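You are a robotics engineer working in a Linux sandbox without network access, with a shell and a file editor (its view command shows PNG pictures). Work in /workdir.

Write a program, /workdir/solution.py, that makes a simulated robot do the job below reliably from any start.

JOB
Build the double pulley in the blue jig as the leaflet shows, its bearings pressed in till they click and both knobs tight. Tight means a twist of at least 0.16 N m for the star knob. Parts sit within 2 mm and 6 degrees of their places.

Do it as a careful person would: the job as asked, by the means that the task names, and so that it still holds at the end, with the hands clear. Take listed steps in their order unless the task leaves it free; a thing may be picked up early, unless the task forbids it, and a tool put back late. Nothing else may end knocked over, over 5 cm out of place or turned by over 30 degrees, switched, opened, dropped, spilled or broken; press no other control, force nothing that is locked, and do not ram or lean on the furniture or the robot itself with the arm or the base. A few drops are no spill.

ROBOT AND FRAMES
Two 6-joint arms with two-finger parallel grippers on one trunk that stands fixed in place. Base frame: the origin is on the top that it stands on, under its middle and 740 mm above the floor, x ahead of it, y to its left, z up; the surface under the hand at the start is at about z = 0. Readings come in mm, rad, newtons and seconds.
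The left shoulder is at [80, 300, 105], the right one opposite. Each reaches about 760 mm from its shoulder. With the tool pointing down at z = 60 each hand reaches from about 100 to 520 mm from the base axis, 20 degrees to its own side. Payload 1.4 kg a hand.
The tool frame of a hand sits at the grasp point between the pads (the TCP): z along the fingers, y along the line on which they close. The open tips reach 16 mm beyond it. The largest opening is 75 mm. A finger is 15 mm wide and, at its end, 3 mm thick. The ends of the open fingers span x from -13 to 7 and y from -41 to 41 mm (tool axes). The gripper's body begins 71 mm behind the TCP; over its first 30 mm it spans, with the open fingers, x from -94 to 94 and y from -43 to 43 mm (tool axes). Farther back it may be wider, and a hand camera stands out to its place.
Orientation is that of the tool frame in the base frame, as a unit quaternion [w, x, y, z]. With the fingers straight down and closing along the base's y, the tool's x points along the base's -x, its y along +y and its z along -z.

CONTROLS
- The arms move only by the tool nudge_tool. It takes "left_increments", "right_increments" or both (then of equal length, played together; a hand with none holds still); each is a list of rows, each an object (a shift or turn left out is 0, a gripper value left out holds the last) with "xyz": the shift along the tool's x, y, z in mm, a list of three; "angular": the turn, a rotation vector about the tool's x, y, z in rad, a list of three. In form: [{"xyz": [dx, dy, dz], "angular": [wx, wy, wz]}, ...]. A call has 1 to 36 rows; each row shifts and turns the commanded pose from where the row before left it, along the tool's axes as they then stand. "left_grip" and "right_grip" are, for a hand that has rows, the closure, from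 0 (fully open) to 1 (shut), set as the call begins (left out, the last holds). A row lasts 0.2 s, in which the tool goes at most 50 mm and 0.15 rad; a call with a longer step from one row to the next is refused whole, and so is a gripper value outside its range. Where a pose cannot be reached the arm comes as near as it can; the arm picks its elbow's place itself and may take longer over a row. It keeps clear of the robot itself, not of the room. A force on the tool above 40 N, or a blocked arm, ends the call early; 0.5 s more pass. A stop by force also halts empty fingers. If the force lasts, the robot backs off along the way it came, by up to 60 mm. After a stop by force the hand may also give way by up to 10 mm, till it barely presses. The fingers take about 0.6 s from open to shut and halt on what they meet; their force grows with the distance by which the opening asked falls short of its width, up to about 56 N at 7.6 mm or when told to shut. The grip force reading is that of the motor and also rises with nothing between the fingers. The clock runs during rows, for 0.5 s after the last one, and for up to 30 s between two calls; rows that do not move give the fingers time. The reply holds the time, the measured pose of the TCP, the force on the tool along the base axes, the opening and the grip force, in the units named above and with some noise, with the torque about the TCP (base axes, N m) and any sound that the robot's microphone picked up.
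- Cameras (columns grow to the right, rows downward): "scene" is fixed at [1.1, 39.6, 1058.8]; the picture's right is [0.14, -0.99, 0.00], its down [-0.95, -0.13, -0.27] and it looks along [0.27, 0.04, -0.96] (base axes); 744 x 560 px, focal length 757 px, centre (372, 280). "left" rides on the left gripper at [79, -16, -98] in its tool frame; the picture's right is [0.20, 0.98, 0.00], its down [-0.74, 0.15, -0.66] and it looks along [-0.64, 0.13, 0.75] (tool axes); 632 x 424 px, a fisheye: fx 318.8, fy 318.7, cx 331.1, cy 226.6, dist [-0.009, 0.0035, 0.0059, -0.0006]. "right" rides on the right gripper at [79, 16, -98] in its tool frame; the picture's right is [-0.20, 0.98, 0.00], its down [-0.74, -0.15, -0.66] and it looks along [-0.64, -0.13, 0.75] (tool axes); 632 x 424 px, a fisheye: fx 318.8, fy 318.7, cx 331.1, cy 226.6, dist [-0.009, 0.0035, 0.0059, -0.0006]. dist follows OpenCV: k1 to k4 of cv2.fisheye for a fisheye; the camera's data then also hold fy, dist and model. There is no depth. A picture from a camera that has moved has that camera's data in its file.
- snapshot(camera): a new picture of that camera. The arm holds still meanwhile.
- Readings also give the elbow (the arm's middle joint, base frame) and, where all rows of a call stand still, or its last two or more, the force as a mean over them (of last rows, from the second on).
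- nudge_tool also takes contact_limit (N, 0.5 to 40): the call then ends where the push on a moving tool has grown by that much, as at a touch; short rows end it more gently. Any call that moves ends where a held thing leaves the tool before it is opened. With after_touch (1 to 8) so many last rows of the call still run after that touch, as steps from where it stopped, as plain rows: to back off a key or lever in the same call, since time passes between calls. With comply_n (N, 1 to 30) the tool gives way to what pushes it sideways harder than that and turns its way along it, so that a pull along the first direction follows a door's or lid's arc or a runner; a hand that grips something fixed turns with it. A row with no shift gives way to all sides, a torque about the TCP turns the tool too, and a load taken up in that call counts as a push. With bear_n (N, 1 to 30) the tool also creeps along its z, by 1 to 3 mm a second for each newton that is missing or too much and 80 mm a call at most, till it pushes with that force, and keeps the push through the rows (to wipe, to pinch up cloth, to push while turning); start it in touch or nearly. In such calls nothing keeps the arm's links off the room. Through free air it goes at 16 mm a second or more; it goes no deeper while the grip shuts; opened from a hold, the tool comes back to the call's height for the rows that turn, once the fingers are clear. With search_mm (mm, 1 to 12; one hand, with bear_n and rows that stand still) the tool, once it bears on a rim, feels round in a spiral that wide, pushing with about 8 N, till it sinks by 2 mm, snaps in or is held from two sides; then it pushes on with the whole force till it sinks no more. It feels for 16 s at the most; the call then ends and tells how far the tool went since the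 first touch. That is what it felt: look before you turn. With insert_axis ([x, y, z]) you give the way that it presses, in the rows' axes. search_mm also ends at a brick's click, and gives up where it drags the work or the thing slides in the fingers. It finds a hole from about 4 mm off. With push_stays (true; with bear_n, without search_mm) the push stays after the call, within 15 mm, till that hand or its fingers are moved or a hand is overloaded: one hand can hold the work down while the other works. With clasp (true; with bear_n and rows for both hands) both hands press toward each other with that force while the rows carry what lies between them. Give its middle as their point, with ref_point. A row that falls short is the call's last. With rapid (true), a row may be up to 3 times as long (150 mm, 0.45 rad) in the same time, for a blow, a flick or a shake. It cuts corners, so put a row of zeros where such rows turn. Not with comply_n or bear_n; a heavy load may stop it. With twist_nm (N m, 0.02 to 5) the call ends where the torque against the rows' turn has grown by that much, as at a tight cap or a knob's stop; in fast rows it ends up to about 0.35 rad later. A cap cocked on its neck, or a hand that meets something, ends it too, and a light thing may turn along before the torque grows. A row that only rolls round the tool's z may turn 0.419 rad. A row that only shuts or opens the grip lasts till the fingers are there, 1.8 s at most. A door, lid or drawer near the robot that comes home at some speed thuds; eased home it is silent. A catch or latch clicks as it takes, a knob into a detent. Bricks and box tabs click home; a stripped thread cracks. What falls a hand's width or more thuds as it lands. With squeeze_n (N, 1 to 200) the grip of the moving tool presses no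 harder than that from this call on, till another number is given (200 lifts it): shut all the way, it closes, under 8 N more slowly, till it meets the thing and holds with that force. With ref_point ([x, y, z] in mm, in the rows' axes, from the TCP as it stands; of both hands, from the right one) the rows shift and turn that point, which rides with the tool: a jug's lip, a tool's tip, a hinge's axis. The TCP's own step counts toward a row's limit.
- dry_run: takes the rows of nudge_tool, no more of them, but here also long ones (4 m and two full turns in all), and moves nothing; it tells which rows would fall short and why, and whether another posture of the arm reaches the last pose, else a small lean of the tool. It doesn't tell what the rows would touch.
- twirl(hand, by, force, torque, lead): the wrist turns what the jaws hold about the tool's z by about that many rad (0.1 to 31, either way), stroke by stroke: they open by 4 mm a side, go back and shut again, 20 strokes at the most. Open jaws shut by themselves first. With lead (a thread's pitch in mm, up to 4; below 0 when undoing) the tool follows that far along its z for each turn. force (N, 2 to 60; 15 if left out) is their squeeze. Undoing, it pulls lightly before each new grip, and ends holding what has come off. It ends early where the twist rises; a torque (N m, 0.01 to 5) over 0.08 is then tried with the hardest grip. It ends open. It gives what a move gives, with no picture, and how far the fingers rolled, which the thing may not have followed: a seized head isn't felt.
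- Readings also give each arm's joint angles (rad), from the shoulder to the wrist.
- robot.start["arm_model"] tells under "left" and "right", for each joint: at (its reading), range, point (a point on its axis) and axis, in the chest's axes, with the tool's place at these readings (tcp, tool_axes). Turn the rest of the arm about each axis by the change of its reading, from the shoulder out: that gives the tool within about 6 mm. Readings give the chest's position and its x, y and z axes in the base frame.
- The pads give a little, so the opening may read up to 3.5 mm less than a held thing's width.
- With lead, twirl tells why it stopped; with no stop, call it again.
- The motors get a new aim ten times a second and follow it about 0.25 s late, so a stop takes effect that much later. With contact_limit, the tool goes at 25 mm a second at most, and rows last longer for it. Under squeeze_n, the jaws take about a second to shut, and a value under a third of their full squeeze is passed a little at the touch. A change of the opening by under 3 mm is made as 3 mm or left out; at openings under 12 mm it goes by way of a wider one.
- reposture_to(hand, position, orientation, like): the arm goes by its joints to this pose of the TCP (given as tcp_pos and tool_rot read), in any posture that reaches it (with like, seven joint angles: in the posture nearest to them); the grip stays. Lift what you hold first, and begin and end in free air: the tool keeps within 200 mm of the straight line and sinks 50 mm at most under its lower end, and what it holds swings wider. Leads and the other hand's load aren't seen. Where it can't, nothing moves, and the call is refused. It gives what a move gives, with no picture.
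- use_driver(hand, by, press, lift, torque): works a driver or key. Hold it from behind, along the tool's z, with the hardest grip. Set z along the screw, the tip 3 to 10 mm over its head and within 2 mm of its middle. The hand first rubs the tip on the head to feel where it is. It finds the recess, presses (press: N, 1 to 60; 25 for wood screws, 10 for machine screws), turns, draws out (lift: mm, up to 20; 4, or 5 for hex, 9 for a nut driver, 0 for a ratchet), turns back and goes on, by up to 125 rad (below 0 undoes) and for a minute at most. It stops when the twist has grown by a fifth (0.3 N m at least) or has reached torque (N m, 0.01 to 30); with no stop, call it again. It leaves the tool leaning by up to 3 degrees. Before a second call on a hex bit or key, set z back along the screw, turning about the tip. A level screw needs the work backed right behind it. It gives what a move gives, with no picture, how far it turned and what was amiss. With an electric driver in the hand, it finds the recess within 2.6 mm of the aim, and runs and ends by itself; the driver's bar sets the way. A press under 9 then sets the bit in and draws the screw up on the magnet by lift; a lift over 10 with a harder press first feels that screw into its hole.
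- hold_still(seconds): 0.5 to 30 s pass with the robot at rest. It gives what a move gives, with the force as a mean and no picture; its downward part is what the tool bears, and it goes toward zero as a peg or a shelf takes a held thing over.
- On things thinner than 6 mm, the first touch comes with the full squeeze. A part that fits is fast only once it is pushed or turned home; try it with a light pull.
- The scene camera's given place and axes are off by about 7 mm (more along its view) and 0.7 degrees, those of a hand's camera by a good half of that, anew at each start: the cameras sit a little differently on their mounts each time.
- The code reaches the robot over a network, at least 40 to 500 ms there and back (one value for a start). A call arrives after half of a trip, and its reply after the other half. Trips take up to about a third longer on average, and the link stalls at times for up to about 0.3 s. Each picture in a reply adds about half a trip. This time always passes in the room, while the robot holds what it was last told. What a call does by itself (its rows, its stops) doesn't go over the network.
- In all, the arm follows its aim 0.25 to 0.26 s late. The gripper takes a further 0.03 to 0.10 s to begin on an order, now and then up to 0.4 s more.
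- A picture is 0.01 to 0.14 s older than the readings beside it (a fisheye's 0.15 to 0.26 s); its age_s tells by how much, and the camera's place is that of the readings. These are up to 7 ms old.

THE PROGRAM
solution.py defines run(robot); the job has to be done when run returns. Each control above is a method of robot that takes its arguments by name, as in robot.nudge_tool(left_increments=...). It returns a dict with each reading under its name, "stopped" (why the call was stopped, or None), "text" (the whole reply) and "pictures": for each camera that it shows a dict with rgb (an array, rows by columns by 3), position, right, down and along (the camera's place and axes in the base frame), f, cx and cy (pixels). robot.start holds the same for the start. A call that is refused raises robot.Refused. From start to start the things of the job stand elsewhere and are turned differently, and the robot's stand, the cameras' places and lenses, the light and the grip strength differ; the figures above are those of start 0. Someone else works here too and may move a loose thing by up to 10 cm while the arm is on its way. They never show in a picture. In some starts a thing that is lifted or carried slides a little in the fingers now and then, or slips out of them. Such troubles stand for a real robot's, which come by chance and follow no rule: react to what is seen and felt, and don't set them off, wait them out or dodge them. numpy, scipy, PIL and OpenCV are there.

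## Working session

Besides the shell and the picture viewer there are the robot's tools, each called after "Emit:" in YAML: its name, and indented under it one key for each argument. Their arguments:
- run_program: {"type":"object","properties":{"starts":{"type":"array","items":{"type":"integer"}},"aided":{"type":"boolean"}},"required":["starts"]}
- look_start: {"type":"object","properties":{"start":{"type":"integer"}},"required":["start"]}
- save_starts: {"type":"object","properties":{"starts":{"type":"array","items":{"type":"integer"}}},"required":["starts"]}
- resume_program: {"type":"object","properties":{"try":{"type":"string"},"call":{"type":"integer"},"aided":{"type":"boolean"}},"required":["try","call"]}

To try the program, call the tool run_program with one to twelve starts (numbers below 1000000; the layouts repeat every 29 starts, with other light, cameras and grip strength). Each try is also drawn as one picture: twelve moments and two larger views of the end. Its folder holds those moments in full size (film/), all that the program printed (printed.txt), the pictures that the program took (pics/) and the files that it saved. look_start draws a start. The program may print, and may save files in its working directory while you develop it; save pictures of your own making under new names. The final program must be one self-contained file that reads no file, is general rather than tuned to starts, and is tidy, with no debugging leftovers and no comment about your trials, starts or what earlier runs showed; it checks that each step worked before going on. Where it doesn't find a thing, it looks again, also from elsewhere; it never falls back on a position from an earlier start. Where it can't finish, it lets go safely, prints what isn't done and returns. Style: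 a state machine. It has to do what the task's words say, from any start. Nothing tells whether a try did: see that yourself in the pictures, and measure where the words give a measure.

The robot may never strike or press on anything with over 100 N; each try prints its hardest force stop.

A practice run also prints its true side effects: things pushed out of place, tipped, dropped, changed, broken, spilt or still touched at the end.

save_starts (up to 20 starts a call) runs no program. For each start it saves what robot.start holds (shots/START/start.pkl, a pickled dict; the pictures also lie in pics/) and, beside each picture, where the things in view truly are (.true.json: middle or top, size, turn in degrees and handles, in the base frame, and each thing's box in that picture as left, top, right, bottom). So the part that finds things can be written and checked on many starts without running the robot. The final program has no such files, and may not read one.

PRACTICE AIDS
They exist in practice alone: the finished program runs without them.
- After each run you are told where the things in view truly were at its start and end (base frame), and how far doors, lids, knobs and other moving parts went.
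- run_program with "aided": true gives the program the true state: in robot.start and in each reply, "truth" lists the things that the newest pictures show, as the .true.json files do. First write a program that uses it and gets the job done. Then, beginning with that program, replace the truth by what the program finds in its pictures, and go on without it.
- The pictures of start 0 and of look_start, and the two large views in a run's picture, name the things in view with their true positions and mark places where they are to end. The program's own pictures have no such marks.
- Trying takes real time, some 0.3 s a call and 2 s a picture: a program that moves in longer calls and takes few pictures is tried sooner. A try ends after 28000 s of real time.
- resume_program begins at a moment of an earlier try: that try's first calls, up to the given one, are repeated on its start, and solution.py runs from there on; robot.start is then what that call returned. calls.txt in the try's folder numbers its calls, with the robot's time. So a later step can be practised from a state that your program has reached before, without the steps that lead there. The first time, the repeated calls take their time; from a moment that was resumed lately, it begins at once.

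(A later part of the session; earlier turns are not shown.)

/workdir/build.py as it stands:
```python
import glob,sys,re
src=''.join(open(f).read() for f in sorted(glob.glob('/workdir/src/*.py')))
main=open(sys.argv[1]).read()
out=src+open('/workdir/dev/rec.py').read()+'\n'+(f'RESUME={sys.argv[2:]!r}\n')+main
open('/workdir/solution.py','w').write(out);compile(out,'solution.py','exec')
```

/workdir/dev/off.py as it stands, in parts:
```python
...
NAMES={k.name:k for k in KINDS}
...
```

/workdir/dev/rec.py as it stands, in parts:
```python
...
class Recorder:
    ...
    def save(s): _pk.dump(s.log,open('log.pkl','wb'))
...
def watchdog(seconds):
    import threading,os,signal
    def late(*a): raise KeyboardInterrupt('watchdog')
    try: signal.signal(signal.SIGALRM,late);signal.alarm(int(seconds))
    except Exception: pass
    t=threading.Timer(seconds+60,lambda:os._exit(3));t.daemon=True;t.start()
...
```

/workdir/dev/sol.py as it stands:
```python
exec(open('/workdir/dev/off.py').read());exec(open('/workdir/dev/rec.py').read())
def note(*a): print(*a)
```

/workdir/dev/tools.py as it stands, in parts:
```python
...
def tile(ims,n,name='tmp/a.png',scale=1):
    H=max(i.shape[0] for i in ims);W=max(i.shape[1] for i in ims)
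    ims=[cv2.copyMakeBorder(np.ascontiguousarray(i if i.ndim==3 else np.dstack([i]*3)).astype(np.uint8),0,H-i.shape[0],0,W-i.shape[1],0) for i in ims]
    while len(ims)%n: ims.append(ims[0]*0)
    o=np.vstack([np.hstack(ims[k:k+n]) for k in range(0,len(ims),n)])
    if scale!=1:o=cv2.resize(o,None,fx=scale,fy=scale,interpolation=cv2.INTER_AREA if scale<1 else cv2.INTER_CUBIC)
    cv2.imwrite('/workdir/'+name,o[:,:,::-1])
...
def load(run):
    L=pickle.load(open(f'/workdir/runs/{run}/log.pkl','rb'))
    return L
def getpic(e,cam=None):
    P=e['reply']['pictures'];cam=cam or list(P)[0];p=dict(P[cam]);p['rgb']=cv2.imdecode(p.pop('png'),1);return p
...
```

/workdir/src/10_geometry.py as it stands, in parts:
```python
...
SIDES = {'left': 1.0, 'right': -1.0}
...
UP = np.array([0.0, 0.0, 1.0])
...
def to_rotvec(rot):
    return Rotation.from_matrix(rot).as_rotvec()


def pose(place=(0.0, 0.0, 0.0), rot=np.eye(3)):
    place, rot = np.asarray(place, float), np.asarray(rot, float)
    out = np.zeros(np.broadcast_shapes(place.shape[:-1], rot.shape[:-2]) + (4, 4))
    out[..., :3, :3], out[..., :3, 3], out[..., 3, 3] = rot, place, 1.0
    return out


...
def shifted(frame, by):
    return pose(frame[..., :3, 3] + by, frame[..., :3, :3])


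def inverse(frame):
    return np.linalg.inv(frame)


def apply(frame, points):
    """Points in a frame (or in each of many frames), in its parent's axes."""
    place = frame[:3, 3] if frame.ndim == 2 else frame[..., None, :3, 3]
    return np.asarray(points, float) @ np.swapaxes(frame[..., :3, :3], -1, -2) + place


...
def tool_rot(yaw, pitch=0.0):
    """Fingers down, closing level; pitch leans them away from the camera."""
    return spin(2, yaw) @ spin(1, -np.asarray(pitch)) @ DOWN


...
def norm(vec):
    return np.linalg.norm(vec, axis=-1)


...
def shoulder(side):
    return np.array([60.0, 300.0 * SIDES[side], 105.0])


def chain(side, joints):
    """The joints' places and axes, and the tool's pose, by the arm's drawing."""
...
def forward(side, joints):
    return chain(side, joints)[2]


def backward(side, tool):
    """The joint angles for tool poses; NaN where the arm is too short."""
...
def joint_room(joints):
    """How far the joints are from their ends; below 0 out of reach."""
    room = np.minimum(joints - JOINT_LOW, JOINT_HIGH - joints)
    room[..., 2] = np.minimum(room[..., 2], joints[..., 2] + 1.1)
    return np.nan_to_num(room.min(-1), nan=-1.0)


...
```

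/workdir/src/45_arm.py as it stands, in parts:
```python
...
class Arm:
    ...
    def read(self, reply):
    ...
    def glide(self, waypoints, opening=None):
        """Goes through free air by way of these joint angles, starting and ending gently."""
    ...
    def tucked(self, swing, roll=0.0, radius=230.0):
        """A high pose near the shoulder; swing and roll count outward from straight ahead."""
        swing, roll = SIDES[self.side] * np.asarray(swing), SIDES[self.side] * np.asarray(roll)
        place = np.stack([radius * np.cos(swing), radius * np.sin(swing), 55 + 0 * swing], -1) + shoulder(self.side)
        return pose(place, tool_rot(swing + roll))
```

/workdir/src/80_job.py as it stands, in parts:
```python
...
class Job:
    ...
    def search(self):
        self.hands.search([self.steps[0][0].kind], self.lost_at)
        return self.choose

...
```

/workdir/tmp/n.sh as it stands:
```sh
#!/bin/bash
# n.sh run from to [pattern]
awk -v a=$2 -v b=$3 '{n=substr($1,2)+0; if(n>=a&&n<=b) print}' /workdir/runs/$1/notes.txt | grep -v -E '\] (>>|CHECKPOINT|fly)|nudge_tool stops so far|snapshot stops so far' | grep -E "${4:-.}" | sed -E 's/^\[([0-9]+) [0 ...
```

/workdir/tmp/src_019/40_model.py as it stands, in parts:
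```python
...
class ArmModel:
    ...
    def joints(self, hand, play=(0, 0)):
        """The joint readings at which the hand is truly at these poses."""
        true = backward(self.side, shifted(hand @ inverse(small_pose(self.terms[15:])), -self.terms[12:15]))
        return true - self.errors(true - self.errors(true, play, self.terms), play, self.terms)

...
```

Emit:
run_program:
  starts: [48,69,70]
  aided: true

```text
start 48: the program ran to its end; ended at 232 s after 136 calls; force stops 0; side effects: none; picture: runs/021_start48/film.png
truly, at the start (base frame, mm): side plate middle [342.0, 258.0, 18.0], turned -82.0 degrees; side plate middle [431.0, 271.0, 18.0], turned -82.0 degrees; axle bolt middle [83.0, 168.0, 26.0], turned 89.0 degrees; flanged bush middle [420.0, 101.0, 5.0], turned -12.0 degrees; pulley wheel middle [236.0, -231.0, 8.0], turned -171.0 degrees; spacer middle [347.0, -369.0, 4.0], turned -39.0 degrees; washer middle [176.0, -432.0, 17.0], turned -84.0 degrees; axle bolt middle [464.0, -15.0, 26.0], turned -146.0 degrees; flanged bush middle [376.0, -211.0, 5.0], turned 74.0 degrees; pulley wheel middle [471.0, -330.0, 8.0], turned 0.0 degrees; spacer middle [435.0, -399.0, 4.0], turned 54.0 degrees; washer middle [228.0, -427.0, 17.0], turned -84.0 degrees; ball bearing middle [415.0, -147.0, 5.0], turned 13.0 degrees; star knob middle [247.0, -92.0, 11.0], turned 102.0 degrees; ball bearing middle [308.0, -245.0, 5.0], turned 1.0 degrees; star knob middle [386.0, -295.0, 11.0], turned -149.0 degrees
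truly, at the end (base frame, mm): side plate middle [342.0, 258.0, 18.0], turned -82.0 degrees; side plate middle [431.0, 271.0, 18.0], turned -82.0 degrees; axle bolt middle [83.0, 168.0, 26.0], turned 89.0 degrees; flanged bush middle [420.0, 101.0, 5.0], turned -12.0 degrees; pulley wheel middle [236.0, -231.0, 8.0], turned -171.0 degrees; spacer middle [347.0, -369.0, 4.0], turned -39.0 degrees; washer middle [176.0, -432.0, 17.0], turned -84.0 degrees; axle bolt middle [328.0, -35.0, 36.0], turned -150.0 degrees; flanged bush middle [376.0, -211.0, 5.0], turned 74.0 degrees; pulley wheel middle [471.0, -330.0, 8.0], turned 0.0 degrees; spacer middle [435.0, -399.0, 4.0], turned 54.0 degrees; washer middle [228.0, -427.0, 17.0], turned -84.0 degrees; ball bearing middle [415.0, -147.0, 5.0], turned 13.0 degrees; star knob middle [247.0, -92.0, 11.0], turned 102.0 degrees; ball bearing middle [308.0, -245.0, 5.0], turned 1.0 degrees; star knob middle [386.0, -295.0, 11.0], turned -149.0 degrees
Setback: the axle bolt does not show under the hand
Setback: the robot's own body is in the right arm's way
Setback: the robot's own body is in the right arm's way
Setback: the robot's own body is in the right arm's way
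Setback: the robot's own body is in the right arm's way
Setback: the robot's own body is in the right arm's way
Not done: axle bolt on the right, side plate, flanged bush on the left, flanged

start 69: the program ran to its end; ended at 670 s after 420 calls; force stops 0; side effects: none; picture: runs/021_start69/film.png
truly, at the start (base frame, mm): side plate middle [271.0, 452.0, 18.0], turned -60.0 degrees; side plate middle [349.0, 496.0, 18.0], turned -60.0 degrees; axle bolt middle [276.0, 328.0, 26.0], turned 35.0 degrees; flanged bush middle [179.0, 98.0, 5.0], turned -157.0 degrees; pulley wheel middle [217.0, -4.0, 8.0], turned -50.0 degrees; spacer middle [242.0, 86.0, 4.0], turned -14.0 degrees; washer middle [297.0, -270.0, 17.0], turned -108.0 degrees; axle bolt middle [228.0, 237.0, 26.0], turned 174.0 degrees; flanged bush middle [420.0, 201.0, 5.0], turned 26.0 degrees; pulley wheel middle [433.0, -209.0, 8.0], turned 100.0 degrees; spacer middle [138.0, -289.0, 4.0], turned -142.0 degrees; washer middle [347.0, -286.0, 17.0], turned -108.0 degrees; ball bearing middle [307.0, -92.0, 5.0], turned -43.0 degrees; star knob middle [394.0, 125.0, 11.0], turned -154.0 degrees; ball bearing middle [213.0, 151.0, 5.0], turned -180.0 degrees; star knob middle [101.0, -14.0, 11.0], turned 135.0 degrees
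truly, at the end (base frame, mm): side plate middle [328.0, 125.0, 18.0], turned -91.0 degrees; side plate middle [349.0, 496.0, 18.0], turned -60.0 degrees; axle bolt middle [328.0, 85.0, 36.0], turned 32.0 degrees; pulley wheel middle [328.0, 166.0, 30.0], turned -21.0 degrees; spacer middle [328.0, 165.0, 43.0], turned 9.0 degrees; washer middle [297.0, -270.0, 17.0], turned -108.0 degrees; axle bolt middle [328.0, 165.0, 36.0], turned 149.0 degrees; pulley wheel middle [328.0, 85.0, 30.0], turned 165.0 degrees; spacer middle [138.0, -289.0, 4.0], turned -142.0 degrees; washer middle [347.0, -286.0, 17.0], turned -108.0 degrees; ball bearing middle [328.0, 85.0, 34.0], turned -20.0 degrees; star knob middle [394.0, 125.0, 11.0], turned -154.0 degrees; ball bearing middle [328.0, 166.0, 34.0], turned 179.0 degrees; star knob middle [101.0, -14.0, 11.0], turned 135.0 degrees; washer pegs middle [322.0, -278.0, 10.0], turned -108.0 degrees; plate rest middle [310.0, 474.0, 8.0], turned -60.0 degrees
Setback: the robot's own body is in the right arm's way
Setback: the robot's own body is in the right arm's way
Setback: the robot's own body is in the right arm's way
Setback: the robot's own body is in the right arm's way
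Setback: the robot's own body is in the right arm's way
Setback: the robot's own body is in the right arm's way
Not done: spacer on the right, side plate, washer on the left, washer on the rig

start 70: the program ran to its end; ended at 850 s after 613 calls; force stops 0; side effects: none; picture: runs/021_start70/film.png
truly, at the start (base frame, mm): side plate middle [232.0, 416.0, 18.0], turned -65.0 degrees; side plate middle [313.0, 454.0, 18.0], turned -65.0 degrees; axle bolt middle [462.0, 134.0, 26.0], turned 12.0 degrees; flanged bush middle [283.0, 266.0, 5.0], turned -24.0 degrees; pulley wheel middle [422.0, -18.0, 8.0], turned 102.0 degrees; spacer middle [226.0, -267.0, 4.0], turned -107.0 degrees; washer middle [370.0, -304.0, 17.0], turned -123.0 degrees; axle bolt middle [443.0, 80.0, 26.0], turned -51.0 degrees; flanged bush middle [277.0, 216.0, 5.0], turned 100.0 degrees; pulley wheel middle [156.0, 171.0, 8.0], turned 33.0 degrees; spacer middle [387.0, 160.0, 4.0], turned -65.0 degrees; washer middle [414.0, -332.0, 17.0], turned -123.0 degrees; ball bearing middle [227.0, -84.0, 5.0], turned -130.0 degrees; star knob middle [315.0, -128.0, 11.0], turned -11.0 degrees; ball bearing middle [222.0, 13.0, 5.0], turned -109.0 degrees; star knob middle [414.0, -171.0, 11.0], turned 136.0 degrees
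truly, at the end (base frame, mm): side plate middle [327.0, 75.0, 18.0], turned -90.0 degrees; side plate middle [401.0, 186.0, 2.0], turned -87.0 degrees; axle bolt middle [328.0, 115.0, 36.0], turned -29.0 degrees; pulley wheel middle [327.0, 35.0, 30.0], turned 118.0 degrees; spacer middle [328.0, 35.0, 43.0], turned -109.0 degrees; washer middle [370.0, -304.0, 17.0], turned -123.0 degrees; axle bolt middle [328.0, 35.0, 36.0], turned -91.0 degrees; pulley wheel middle [327.0, 115.0, 30.0], turned 31.0 degrees; spacer middle [327.0, 115.0, 43.0], turned -68.0 degrees; washer middle [414.0, -332.0, 17.0], turned -123.0 degrees; ball bearing middle [327.0, 35.0, 34.0], turned -133.0 degrees; star knob middle [315.0, -128.0, 11.0], turned -11.0 degrees; ball bearing middle [327.0, 115.0, 34.0], turned -108.0 degrees; star knob middle [414.0, -171.0, 11.0], turned 136.0 degrees; plate rest middle [272.0, 435.0, 8.0], turned -65.0 degrees; washer pegs middle [392.0, -318.0, 10.0], turned -123.0 degrees
Setback: the side plate slipped out of the left hand
Not done: side plate, washer on the left, washer on the right, star knob on the
```

```bash
cd /workdir; ls runs | tail -4; W=190 tmp/n.sh 021_start48 55 140 'DO|SETB|robot:|look_at|glide|spot' | head -40; echo; W=190 tmp/n.sh 021_start69 385 425 'DO|SETB|robot:|look_at|glide|spot'; echo;  W=190 tmp/n.sh 021_start70 440 613 'DO|SETB|robot:|look_at|glide|spot|DROP|SEAT|ghost' | head -20
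```

```text
020_start0
021_start48
021_start69
021_start70
55 look_at axle bolt 0.8 [0.4 -0.4 -0.2 ]
57 look_at axle bolt 0.6 [1.1 1.3 -2.0]
79 DO axle bolt on the right right 3.0 False [79.6 185.6] pitch 0.0
81 look_at axle bolt 0.8 [3.9 -0.3 0.1]
82 robot: nudge_tool right hand out of reach, approached as far as the arm can: row 3 (row 3: the arm would meet the robot's body; short by 12.0 mm and 0.0 rad)
82 SETBACK the robot's own body is in the right arm's way 
85 DO axle bolt on the right right 3.4 False [83.6 185.2] pitch 0.0
87 look_at axle bolt 0.7 [1.1 0.2 0.1]
88 robot: nudge_tool right hand out of reach, approached as far as the arm can: row 3 (row 3: the arm would meet the robot's body; short by 13.0 mm and 0.0 rad)
88 SETBACK the robot's own body is in the right arm's way 
91 DO axle bolt on the right right 5.4 False [84.8 185.5 ] pitch 0.0
93 look_at axle bolt 0.7 [-0.2 0.2 0.1]
94 robot: nudge_tool right hand out of reach, approached as far as the arm can: row 3 (row 3: the arm would meet the robot's body; short by 14.0 mm and 0.0 rad)
94 SETBACK the robot's own body is in the right arm's way 
96 DO axle bolt on the right right 5.5 False [84.5 185.7 ] pitch 0.4
98 look_at axle bolt 0.6 [2.4 2.2 0.2]
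99 robot: nudge_tool right hand out of reach, approached as far as the arm can: row 3 (row 3: the arm would meet the robot's body; short by 10.0 mm and 0.0 rad)
99 SETBACK the robot's own body is in the right arm's way 
102 DO axle bolt on the right right 5.8 False [87.0 187.9] pitch 0.5
104 look_at axle bolt 0.4 [-5.4 3.6 0.1]
108 DO axle bolt on the right right 5.9 False [84.7 185.8] pitch 0.4
111 look_at axle bolt 0.5 [1.6 4.3 0.2]
124 DO axle bolt on the right right 6.3 False [82.1 185.1] pitch 0.6
127 look_at axle bolt 0.6 [6.1 2.0 0.2]
127 DO axle bolt on the right right 6.6 False [88.2 187.1] pitch 0.0
129 look_at axle bolt 0.7 [-3.4 -1.9 0.2]
130 robot: nudge_tool right hand out of reach, approached as far as the arm can: row 3 (row 3: the arm would meet the robot's body; short by 10.0 mm and 0.0 rad)
130 SETBACK the robot's own body is in the right arm's way 

398 DO spacer on the right right 27.4 False [124.2 -280.7] pitch 0.0
400 robot: nudge_tool right hand out of reach, approached as far as the arm can: row 6 (row 6: the arm would meet the robot's body; short by 3.0 mm and 0.0 rad)
400 SETBACK the robot's own body is in the right arm's way 
402 DO spacer on the right right 27.4 False [124.2 -280.7] pitch 0.0
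403 robot: nudge_tool right hand out of reach, approached as far as the arm can: row 2 (row 2: the arm would meet the robot's body; short by 3.0 mm and 0.15 rad)
403 SETBACK the robot's own body is in the right arm's way 
405 DO spacer on the right right 27.4 False [124.2 -280.7] pitch 0.0
406 robot: nudge_tool right hand out of reach, approached as far as the arm can: row 4 (row 4: the arm would meet the robot's body; short by 2.0 mm and 0.15 rad)
406 SETBACK the robot's own body is in the right arm's way 
407 robot: nudge_tool right hand out of reach, approached as far as the arm can: row 5 (row 5: joint 4 at its end (1 is at the shoulder); short by 5.0 mm and 0.0 rad)
408 DO spacer on the right right 28.3 False [124.2 -280.7] pitch 0.0
409 robot: nudge_tool right hand out of reach, approached as far as the arm can: row 2 (row 2: the arm would meet the robot's body; short by 5.0 mm and 0.0 rad)
409 SETBACK the robot's own body is in the right arm's way 
410 robot: nudge_tool right hand out of reach, approached as far as the arm can: row 3 (row 3: joint 4 at its end (1 is at the shoulder); short by 3.0 mm and 0.0 rad)
411 DO spacer on the right right 28.4 False [124.2 -280.7] pitch 0.0
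412 robot: nudge_tool right hand out of reach, approached as far as the arm can: row 5 (row 5: the arm would meet the robot's body; short by 3.0 mm and 0.15 rad)
412 SETBACK the robot's own body is in the right arm's way 
413 robot: nudge_tool right hand out of reach, approached as far as the arm can: row 3 (row 3: joint 4 at its end (1 is at the shoulder); short by 5.0 mm and 0.0 rad)
414 DO spacer on the right right 28.9 False [124.2 -280.7] pitch 0.0
415 robot: nudge_tool right hand out of reach, approached as far as the arm can: row 1 (row 1: the arm would meet the robot's body; short by 5.0 mm and 0.0 rad)
415 SETBACK the robot's own body is in the right arm's way 
418 robot: nudge_tool right hand out of reach, approached as far as the arm can: row 4 (row 4: joint 4 at its end (1 is at the shoulder); short by 6.0 mm and 0.0 rad)

446 robot: nudge_tool stopped in row 11 (left hand): the held thing left the tool
446 SETBACK the side plate slipped out of the left hand 
446 DROP side plate [363.0 135. 87.6] <327,75 z16-19 y-90 t0> <401,186 z0-3 y-87 t0>
449 SEATED? side plate 0.0 [-0. -0. -0.] <327,75 z16-19 y-90 t0>
451 SEATED? side plate 0.1 [-0.0 0.3 -2.1] <327,75 z16-19 y-90 t0>
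453 SEATED? side plate 0.0 [0.0 -0. 8.5 ] <327,75 z16-19 y-90 t0>
```

```bash
cd /workdir && python3 - <<'E'
exec(open('dev/sol.py').read())
ims=[]
for r,n in (('021_start48',81),('021_start69',400)):
    L=load(r);ims.append(getpic(L[0],'scene')['rgb'])
L=load('021_start48');ims.append(getpic(L[81])['rgb'])
print(L[82]['reply']['right_tcp_pos'],L[82]['reply']['right_joint angles'],L[82]['reply']['left_joint angles'],L[82]['reply']['chest position'])
L=load('021_start69');print(L[400]['reply']['right_tcp_pos'],L[400]['reply']['right_joint angles'])
ims.append(cv2.imread(sorted(glob.glob('runs/021_start69/film/*'))[-1])[:560,:744,::-1])
tile(ims,2)
E
ls runs/021_start69/film | tail -4
```

```text
[79.5, 173.4, 74.6] [1.447, 0.77, 0.0, 0.956, 1.384, 1.592, 1.796] [-0.232, -0.054, 0.0, 1.747, 1.473, 1.613, 0.063] [0.1, 0.0, 104.9]
[143.1, -286.6, 110.5] [0.047, -0.588, 0.0, 2.293, 1.422, 1.522, 0.031]
08_371s.png
09_461s.png
10_633s.png
11_670s.png
```

View /workdir/tmp/a.png

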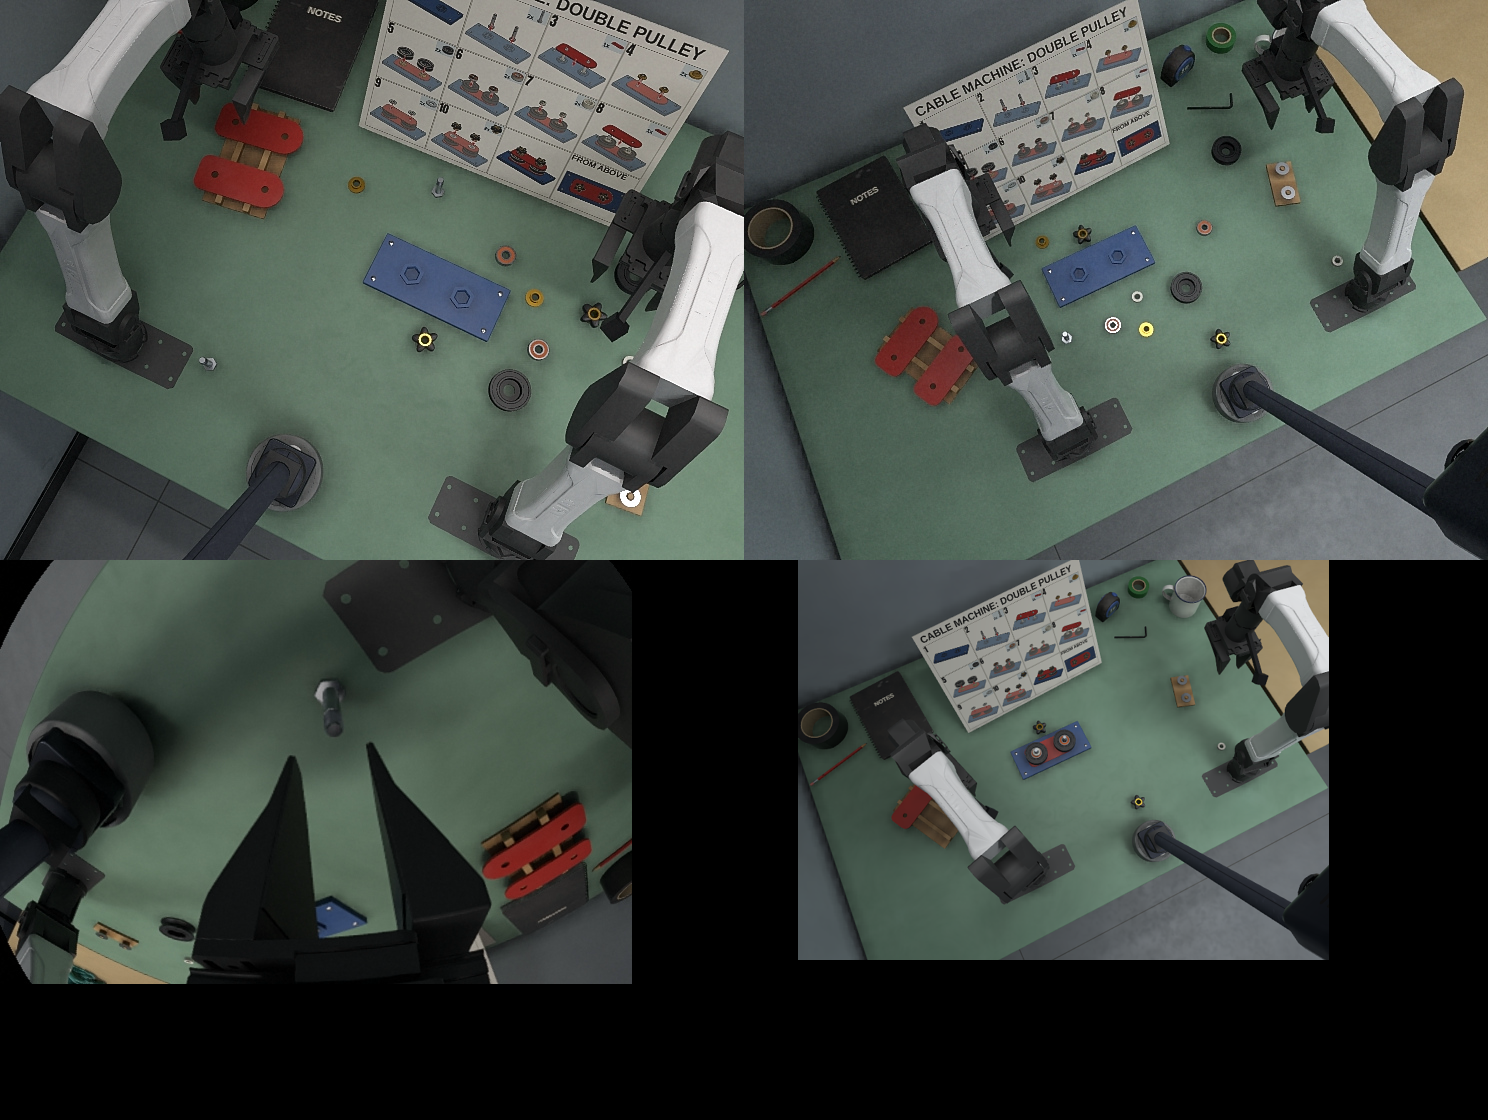

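```bash
cd /workdir && ls shots | tr '\n' ' '; cat > tmp/near.py <<'E'
exec(open('/workdir/dev/sol.py').read())
seen={}
for d in glob.glob('shots/*'):
    n=int(d.split('/')[-1])
    for f in glob.glob(d+'/**/*.true.json',recursive=True):
        J=json.load(open(f));J=J if isinstance(J,list) else J.get('things',[])
        for t in J:
            if t['name'] in NAMES: seen[n%29,t['name'],round(t['centre'][0]),round(t['centre'][1])]=t
for f in glob.glob('runs/0[12]*/log.pkl'):
    n=int(f.split('start')[1].split('/')[0])
    try: L=load(f.split('/')[1])
    except Exception: continue
    for e in L[:30]:
        if isinstance(e,dict):
          for t in e['reply'].get('truth') or []:
            if t['name'] in NAMES and abs(t['centre'][0]-328)>2: seen[n%29,t['name'],round(t['centre'][0]),round(t['centre'][1])]=t
pickle.dump(seen,open('tmp/seen.pkl','wb'))
print(len(seen))
for (l,k,x,y) in sorted(seen):
    d=min(np.hypot(x-60,abs(y)-300),np.hypot(x,y)+20)
    if d<165 or x<125 or d>560: print((l,k.split()[-1],x,y,int(d)),end=' ')
E
python3 tmp/near.py
```

```text
0 1 10 11 12 13 14 15 16 17 18 19 2 20 21 22 23 24 25 26 27 28 29 3 30 31 32 33 34 35 36 37 38 39 4 5 6 7 8 9 468
(1, 'bush', 196, 208, 164) (1, 'wheel', 205, -325, 147) (1, 'spacer', 74, -61, 115) (2, 'bolt', 654, 243, 596) (2, 'bearing', 50, 100, 131) (2, 'bush', 702, 450, 659) (2, 'plate', 626, 331, 566) (2, 'spacer', 69, -36, 97) (3, 'spacer', 123, -203, 115) (3, 'knob', 104, 71, 145) (4, 'bolt', 221, 312, 161) (4, 'bush', 208, 367, 162) (5, 'bolt', 115, 474, 182) (5, 'wheel', 82, 112, 158) (6, 'knob', 85, 102, 152) (7, 'spacer', 119, 26, 141) (8, 'bolt', 189, 198, 164) (8, 'bearing', 168, -293, 108) (8, 'wheel', 40, -106, 133) (9, 'plate', 177, 199, 154) (10, 'wheel', 141, -179, 145) (10, 'washer', 194,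 -345, 141) (11, 'spacer', 138, -289, 78) (11, 'knob', 101, -14, 121) (12, 'wheel', 156, 171, 160) (13, 'washer', 195, -368, 151) (14, 'plate', 196, 333, 139) (15, 'bearing', 142, -207, 123) (15, 'knob', 160, 223, 126) (16, 'bolt', 129, 194, 126) (16, 'bearing', 155, -208, 132) (16, 'bearing', 210, -322, 151) (17, 'spacer', 197, -235, 151) (18, 'bush', 140, 11, 160) (19, 'bolt', 83, 168, 133) (20, 'bearing', 172, -263, 117) (21, 'bolt', 129, 190, 129) (21, 'washer', 190, -237, 144) (24, 'bearing', 129, -26, 151) (24, 'spacer', 118, -155, 156) (25, 'wheel', 37, -135, 159) (25, 'wheel', 128, -163, 152) (25, 'spacer', 214, -243, 164) (26, 'wheel', 123, -103, 180) (27, 'bearing', 189, -300, 129) (27, 'bush', 126, 2, 146) (27, 'knob', 149, -423, 151) 
```

```bash
cd /workdir && cat > tmp/m8.py <<'E'
def run(robot):
    import re
    watchdog(2400)
    rng=np.random.default_rng(5);arms=[Arm(robot,s) for s in SIDES];out=[]
    a,b=arms;b.glide([backward(b.side,b.tucked(1.2,0,215))])
    def probe(T,back,n=22):
        line=[shifted(T,back*k) for k in range(n,-1,-1)];Q=backward('left',np.array(line));ok=joint_room(Q)>.0
        if not ok[-1]: return
        k=np.flatnonzero(~ok).max()+1 if (~ok).any() else 0
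        if k>n-6: return
        line=line[k:];q=Q[k];out1=np.r_[np.clip(q[0],-1.0,1.5),a.joints[1:5],q[5]]
        path=np.concatenate([forward('left',np.vstack([np.linspace(a.joints,out1,4)[1:],np.linspace(out1,q,7)[1:-1]])),line])
        tools=np.concatenate([a.tool[None],path])
        rows=[{'xyz':s[:3,3].tolist(),'angular':to_rotvec(s[:3,:3]).tolist()} for s in inverse(tools[:-1])@tools[1:]]
        try: out.append((path,robot.dry_run(left_increments=rows)['text']))
        except robot.Refused as e: pass
    t0=_tm.time()
    for y in (-260,-220,-180,-140,-100,-60,0,60,100,140,180):
        for x in (20,45,70,95,120): probe(pose((x,y,12),tool_rot(0.0 if y<150 else -.5)),4*UP)
    n1=len(out)
    while _tm.time()-t0<800:
        mode=rng.integers(4);c=[shoulder('left'),shoulder('right'),np.zeros(3),np.array([0,rng.uniform(-200,200),0])][mode];r=rng.uniform(55,125);th=rng.uniform(-1.7,1.7) if mode!=1 else rng.uniform(-.3,2)
        p=np.array([c[0]+r*np.cos(th),c[1]+r*np.sin(th),rng.choice([15,15,15,35,70,100])])
        T=pose(p,tool_rot(rng.uniform(-np.pi,np.pi),rng.choice([0,0,.2,.4,.6,-.2,-.4,-.6])))
        d=np.array([np.cos(th),np.sin(th),0]);d=d*rng.choice([1,1,.5])+[.5,0,rng.choice([0,0,.6])]
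        probe(T,5*d/norm(d),26)
    _pk.dump((out,b.joints,n1),open('dry.pkl','wb'));print(len(out))
E
python3 build.py tmp/m8.py
```

```text
(no output)
```

Emit:
run_program:
  starts: [0]
  aided: true

```text
start 0: the program ran to its end; ended at 709 s after 3147 calls; force stops 0; side effects: none; picture: runs/022_start0/film.png
truly, at the start (base frame, mm): side plate middle [230.0, 337.0, 18.0], turned -96.0 degrees; side plate middle [320.0, 328.0, 18.0], turned -96.0 degrees; axle bolt middle [249.0, 55.0, 26.0], turned -92.0 degrees; flanged bush middle [433.0, 69.0, 5.0], turned 40.0 degrees; pulley wheel middle [149.0, -153.0, 8.0], turned 150.0 degrees; spacer middle [341.0, -191.0, 4.0], turned 0.0 degrees; washer middle [294.0, -293.0, 17.0], turned -104.0 degrees; axle bolt middle [204.0, 12.0, 26.0], turned 99.0 degrees; flanged bush middle [441.0, 179.0, 5.0], turned 34.0 degrees; pulley wheel middle [433.0, -302.0, 8.0], turned 25.0 degrees; spacer middle [200.0, -82.0, 4.0], turned 4.0 degrees; washer middle [344.0, -306.0, 17.0], turned -104.0 degrees; ball bearing middle [257.0, -6.0, 5.0], turned -35.0 degrees; star knob middle [209.0, 121.0, 11.0], turned -172.0 degrees; ball bearing middle [399.0, -145.0, 5.0], turned 36.0 degrees; star knob middle [407.0, -29.0, 11.0], turned -101.0 degrees
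truly, at the end (base frame, mm): side plate middle [230.0, 337.0, 18.0], turned -96.0 degrees; side plate middle [320.0, 328.0, 18.0], turned -96.0 degrees; axle bolt middle [249.0, 55.0, 26.0], turned -92.0 degrees; flanged bush middle [433.0, 69.0, 5.0], turned 40.0 degrees; pulley wheel middle [149.0, -153.0, 8.0], turned 150.0 degrees; spacer middle [341.0, -191.0, 4.0], turned 0.0 degrees; washer middle [294.0, -293.0, 17.0], turned -104.0 degrees; axle bolt middle [204.0, 12.0, 26.0], turned 99.0 degrees; flanged bush middle [441.0, 179.0, 5.0], turned 34.0 degrees; pulley wheel middle [433.0, -302.0, 8.0], turned 25.0 degrees; spacer middle [200.0, -82.0, 4.0], turned 4.0 degrees; washer middle [344.0, -306.0, 17.0], turned -104.0 degrees; ball bearing middle [257.0, -6.0, 5.0], turned -35.0 degrees; star knob middle [209.0, 121.0, 11.0], turned -172.0 degrees; ball bearing middle [399.0, -145.0, 5.0], turned 36.0 degrees; star knob middle [407.0, -29.0, 11.0], turned -101.0 degrees
3146
```

```bash
cd /workdir && cat > tmp/s5.py <<'E'
exec(open('/workdir/dev/sol.py').read())
import re
D,rj,n1=pickle.load(open('runs/022_start0/dry.pkl','rb'))
def parse(t):
    m=re.search(r'row ([\d, ]+) \(row (\d+): ([^;]*); short by ([\d.]+) mm',t)
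    return (99,'',0,[]) if not m else (int(m[2]),m[3],float(m[4]),[int(x) for x in m[1].split(',')])
if __name__=='__main__':
  last=None
  for path,t in D[:n1]:
    f,why,s,bad=parse(t);x,y=path[-1][:2,3]
    if y!=last: print('\ny',int(y),end=': ');last=y
    print(f'x{int(x)}:', '-' if f==99 else ('%d%s'%(path[f-1][2,3]+s,'b' if 'body' in why else 'o' if 'other' in why else 'j') if f>7 else 'W'),end='  ')
  import collections;print(collections.Counter((parse(t)[1][:30],parse(t)[0]>8) for p,t in D))
E
python3 tmp/s5.py
```

```text
y -180: x20: 85b  x45: 83b  x70: 88b  x95: 76b  x120: -  
y -140: x20: 43b  x45: 47b  x70: 45b  x95: 19b  x120: -  
y -100: x20: 29b  x45: -  x70: -  x95: -  x120: -  
y -60: x20: 115b  x45: 65b  x70: -  x95: -  x120: -  
y 0: x20: 126b  x45: 118b  x70: 107b  x95: 54b  x120: -  
y 60: x20: 140b  x45: 117b  x70: -  x95: -  x120: -  
y 100: x20: 158b  x45: -  x70: -  x95: -  x120: -  
y 140: x20: 42b  x45: 44b  x70: 43b  x95: 15b  x120: -  
y 180: x20: 74b  x45: 75b  x70: 75b  x95: -  x120: -  Counter({("the arm would meet the robot's", True): 2157, ('', True): 722, ("the arm would meet the robot's", False): 184, ('the arm would meet the other a', True): 63, ('the arm would meet the other a', False): 15, ('joint 4 at its end (1 is at th', True): 5})
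```

```bash
cd /workdir && cat > tmp/s6.py <<'E'
exec(open('/workdir/tmp/s5.py').read().split("if __name__")[0])
from scipy.optimize import least_squares as LS
Bd=[];Fr=[]
for path,t in D:
    f,why,s,bad=parse(t)
    if f==99: Fr.append(path[-1])
    elif 'meet' in why and f>9:
        d=path[f-2][:3,3]-path[f-1][:3,3];Bd.append((shifted(path[f-1],d/norm(d)*min(s,norm(d))),'other' in why))
        Fr.append(path[max(f-5,8)])
O=np.array([b[1] for b in Bd]);Bd=np.array([b[0] for b in Bd]);Fr=np.array(Fr[::2]);P=np.concatenate([Bd,Fr]);nb=len(Bd)
pl,_,tool=chain('left',backward('left',P));opl,_,otool=chain('right',rj)
def seg(p,a,b):
    a,b=np.asarray(a,float)[...,None,:],np.asarray(b,float)[...,None,:];t=np.clip(((p-a)*(b-a)).sum(-1)/(((b-a)**2).sum(-1)+1e-9),0,1);return norm(p-a-t[...,None]*(b-a))
H0=np.array([(0,38,0,25),(0,-38,0,25),(-22,42,-40,35),(-22,-42,-40,35),(50,0,-86,45),(-50,0,-86,45),(0,0,-100,55),(83,-16,-110,30),(-44,0,-166,40),(0,0,-40,30)],float)
names=['post','foot','base','obase','upper','oupper','ofore']
def gaps(x):
    H=x[:H0.size].reshape(-1,4);x=x[H0.size:];r=np.r_[H[:,3],x[0]];x=x[1:]
    pts=np.concatenate([apply(tool,H[:,:3]),pl[:,[3]]],1)
    g=[norm(pts[...,:2]-[x[0],0])-x[1],norm(pts-[x[2],0,x[3]])-x[4],
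       seg(pts,[x[5],300-x[6],x[7]],[x[5],300+x[6],x[7]])-x[8],seg(pts,[x[5],-300-x[6],x[7]],[x[5],-300+x[6],x[7]])-x[8],
       seg(pts,pl[:,1],pl[:,2])-x[9]+np.r_[np.zeros(8),200,0,200],seg(pts,opl[1],opl[2])-x[9],seg(pts,opl[2],opl[3])-x[10]]
    return np.stack(g,1)-r
x0=np.r_[H0.ravel(),35,-20,25,-20,30,50,60,60,20,60,40,35]
def res(x):
    g=gaps(x).reshape(len(P),-1);g=-1.5*np.log(np.exp(-np.clip(g,-100,300)/1.5).sum(1))
    return np.r_[g[:nb],np.minimum(g[nb:],0),(x-x0)*.3]
if __name__=='__main__':
  x=LS(res,x0,loss='soft_l1',f_scale=3,max_nfev=25).x;np.save('tmp/s6.npy',x)
  print(x[:H0.size].reshape(-1,4).round(0),x[H0.size:].round(0));G=gaps(x).reshape(len(P),-1);g=G.min(1)
  print(np.percentile(g[:nb],[1,5,25,50,75,95,99]),np.percentile(g[nb:],[1,5]))
  import collections
  for (a,b),c in collections.Counter(divmod(int(i),len(H0)+1) for i in G.argmin(1)[:nb]).most_common(16): print(names[a],b,c,g[:nb][G.argmin(1)[:nb]==a*11+b].std().round(1),end=' | ')
E
time python3 tmp/s6.py
```

```text
[[  -7.   38.  -16.   27.]
 [  -8.  -32.  -11.   29.]
 [ -38.   19.  -73.   62.]
 [  -4.  -48.  -60.   28.]
 [  53.   -6. -101.   15.]
 [ -66.  -36.  -66.   41.]
 [  -9.    0.  -95.   37.]
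 [  84.  -19. -115.   25.]
 [ -40.    2. -163.   33.]
 [  -8.    0.  -43.   19.]] [ 39. -15.  10.   1.  42.  42.  66.  77.  43.  27.  37.  35.]
[-14.03  -8.38  -2.75   0.26   3.29  10.59  16.77] [-7.1  -0.61]
upper 7 235 3.7 | foot 5 166 5.2 | upper 2 156 6.5 | base 0 123 4.7 | foot 1 114 3.9 | foot 3 81 3.1 | base 1 80 5.1 | upper 3 79 2.3 | post 7 77 8.3 | foot 2 71 8.7 | obase 1 68 5.4 | post 5 60 6.9 | foot 0 57 4.4 | base 2 51 6.7 | base 5 49 7.3 | base 3 45 4.0 | 
real	0m11.826s
user	0m12.461s
sys	0m1.309s
```

```bash
cd /workdir && cat > tmp/s7.py <<'E'
exec(open('/workdir/tmp/s6.py').read().split("H0=")[0])
F=np.array([(x,s*(37.5+y),z) for s in(-1,1) for z,far,thick in ((16,-6.4,2.8),(-11,-29,7.6),(-37,-52,18),(-55,-52,25)) for x in (6.4,far) for y in (0,thick)])
def sbox(d): return norm(np.maximum(d,0))+np.minimum(d.max(-1),0)
H0=np.array([(84,-19,-115,18),(-70,0,-86,25),(60,0,-86,15),(-44,0,-166,35),(0,0,-120,40),(-45,45,-80,20),(-45,-45,-80,20),(0,55,-80,20),(0,-55,-80,20)],float)
names=['post','foot','base','motor','upper','oupper','ofore'];n=len(F)+len(H0)+1
FP=apply(tool,F)
def gaps(x):
    H=x[:H0.size].reshape(-1,4);x=x[H0.size:];r=np.r_[np.full(len(F),x[1]),H[:,3],x[0]];x=x[2:]
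    pts=np.concatenate([FP,apply(tool,H[:,:3]),pl[:,[3]]],1);X,Y,Z=pts[...,0],np.abs(pts[...,1]),pts[...,2]
    g=[norm(pts[...,:2]-x[0:2]-Z[...,None]/300*x[2:4])-x[4],sbox(np.stack([np.hypot(X-x[5],Y)-x[6],Z-x[7]],-1)),
       sbox(np.stack([np.abs(X-x[8])-x[9],np.abs(Y-300)-x[10],Z-x[11]],-1)),sbox(np.stack([np.hypot(X-x[12],Y-300)-x[13],Z-x[14]],-1)),
       seg(pts,pl[:,1],pl[:,2])-x[15]+np.r_[np.zeros(len(F)+3),200,np.zeros(5),200],seg(pts,opl[1],opl[2])-x[15],seg(pts,opl[2],opl[3])-x[16]]
    return np.stack(g,1)-r
x0=np.r_[H0.ravel(),35,8,0,0,0,0,15,0,45,75,60,36,100,55,60,45,130,40,35]
def res(x):
    g=gaps(x).reshape(len(P),-1).min(1)
    return np.r_[g[:nb],np.minimum(g[nb:],0),(x-x0)*.3]
x=LS(res,x0,loss='soft_l1',f_scale=2,max_nfev=25).x;np.save('tmp/s7.npy',x)
print(x[:H0.size].reshape(-1,4).round(0),x[H0.size:].round(0));G=gaps(x).reshape(len(P),-1);g=G.min(1)
print(np.percentile(g[:nb],[1,5,25,50,75,95,99]),np.percentile(g[nb:],[1,5]))
import collections
A=G.argmin(1)[:nb];a,b=A//n,np.maximum(A%n-len(F),-1)
for (i,j),c in collections.Counter(zip(a,b)).most_common(20): print(names[i],j,c,g[:nb][(a==i)&(b==j)].std().round(1),end=' | ')
E
time python3 tmp/s7.py
```

```text
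[[  84.  -18. -118.   15.]
 [ -44.  -15.  -75.   48.]
 [  77.  -18.  -78.   -1.]
 [ -44.    0. -166.   35.]
 [  -4.  -13. -117.   29.]
 [ -78.   52.  -59.   14.]
 [ -88.  -56.  -70.    9.]
 [  -7.   55.  -69.   12.]
 [  -9.  -53.  -67.   11.]] [  67.   -0.   40.  -14. -108.   25.   21.   -2.   48.   76.   64.   34.  110.   59.   58.   45.  127.   48.   35.]
[-11.92  -7.12  -2.31   0.16   2.65   6.62   9.74] [-6.43 -0.39]
base -1 399 4.9 | upper 0 234 3.6 | foot -1 202 4.5 | upper -1 163 2.2 | foot 1 92 5.1 | post 0 82 3.6 | upper 7 81 2.8 | post 6 75 4.9 | post -1 56 4.2 | base 1 43 4.6 | foot 6 43 5.1 | upper 8 40 2.2 | base 5 33 4.3 | upper 5 31 2.7 | foot 5 31 7.0 | foot 8 30 2.1 | post 5 28 4.6 | post 9 26 9.6 | post 1 24 2.8 | upper 1 23 3.1 | 
real	0m57.655s
user	0m54.020s
sys	0m5.771s
```

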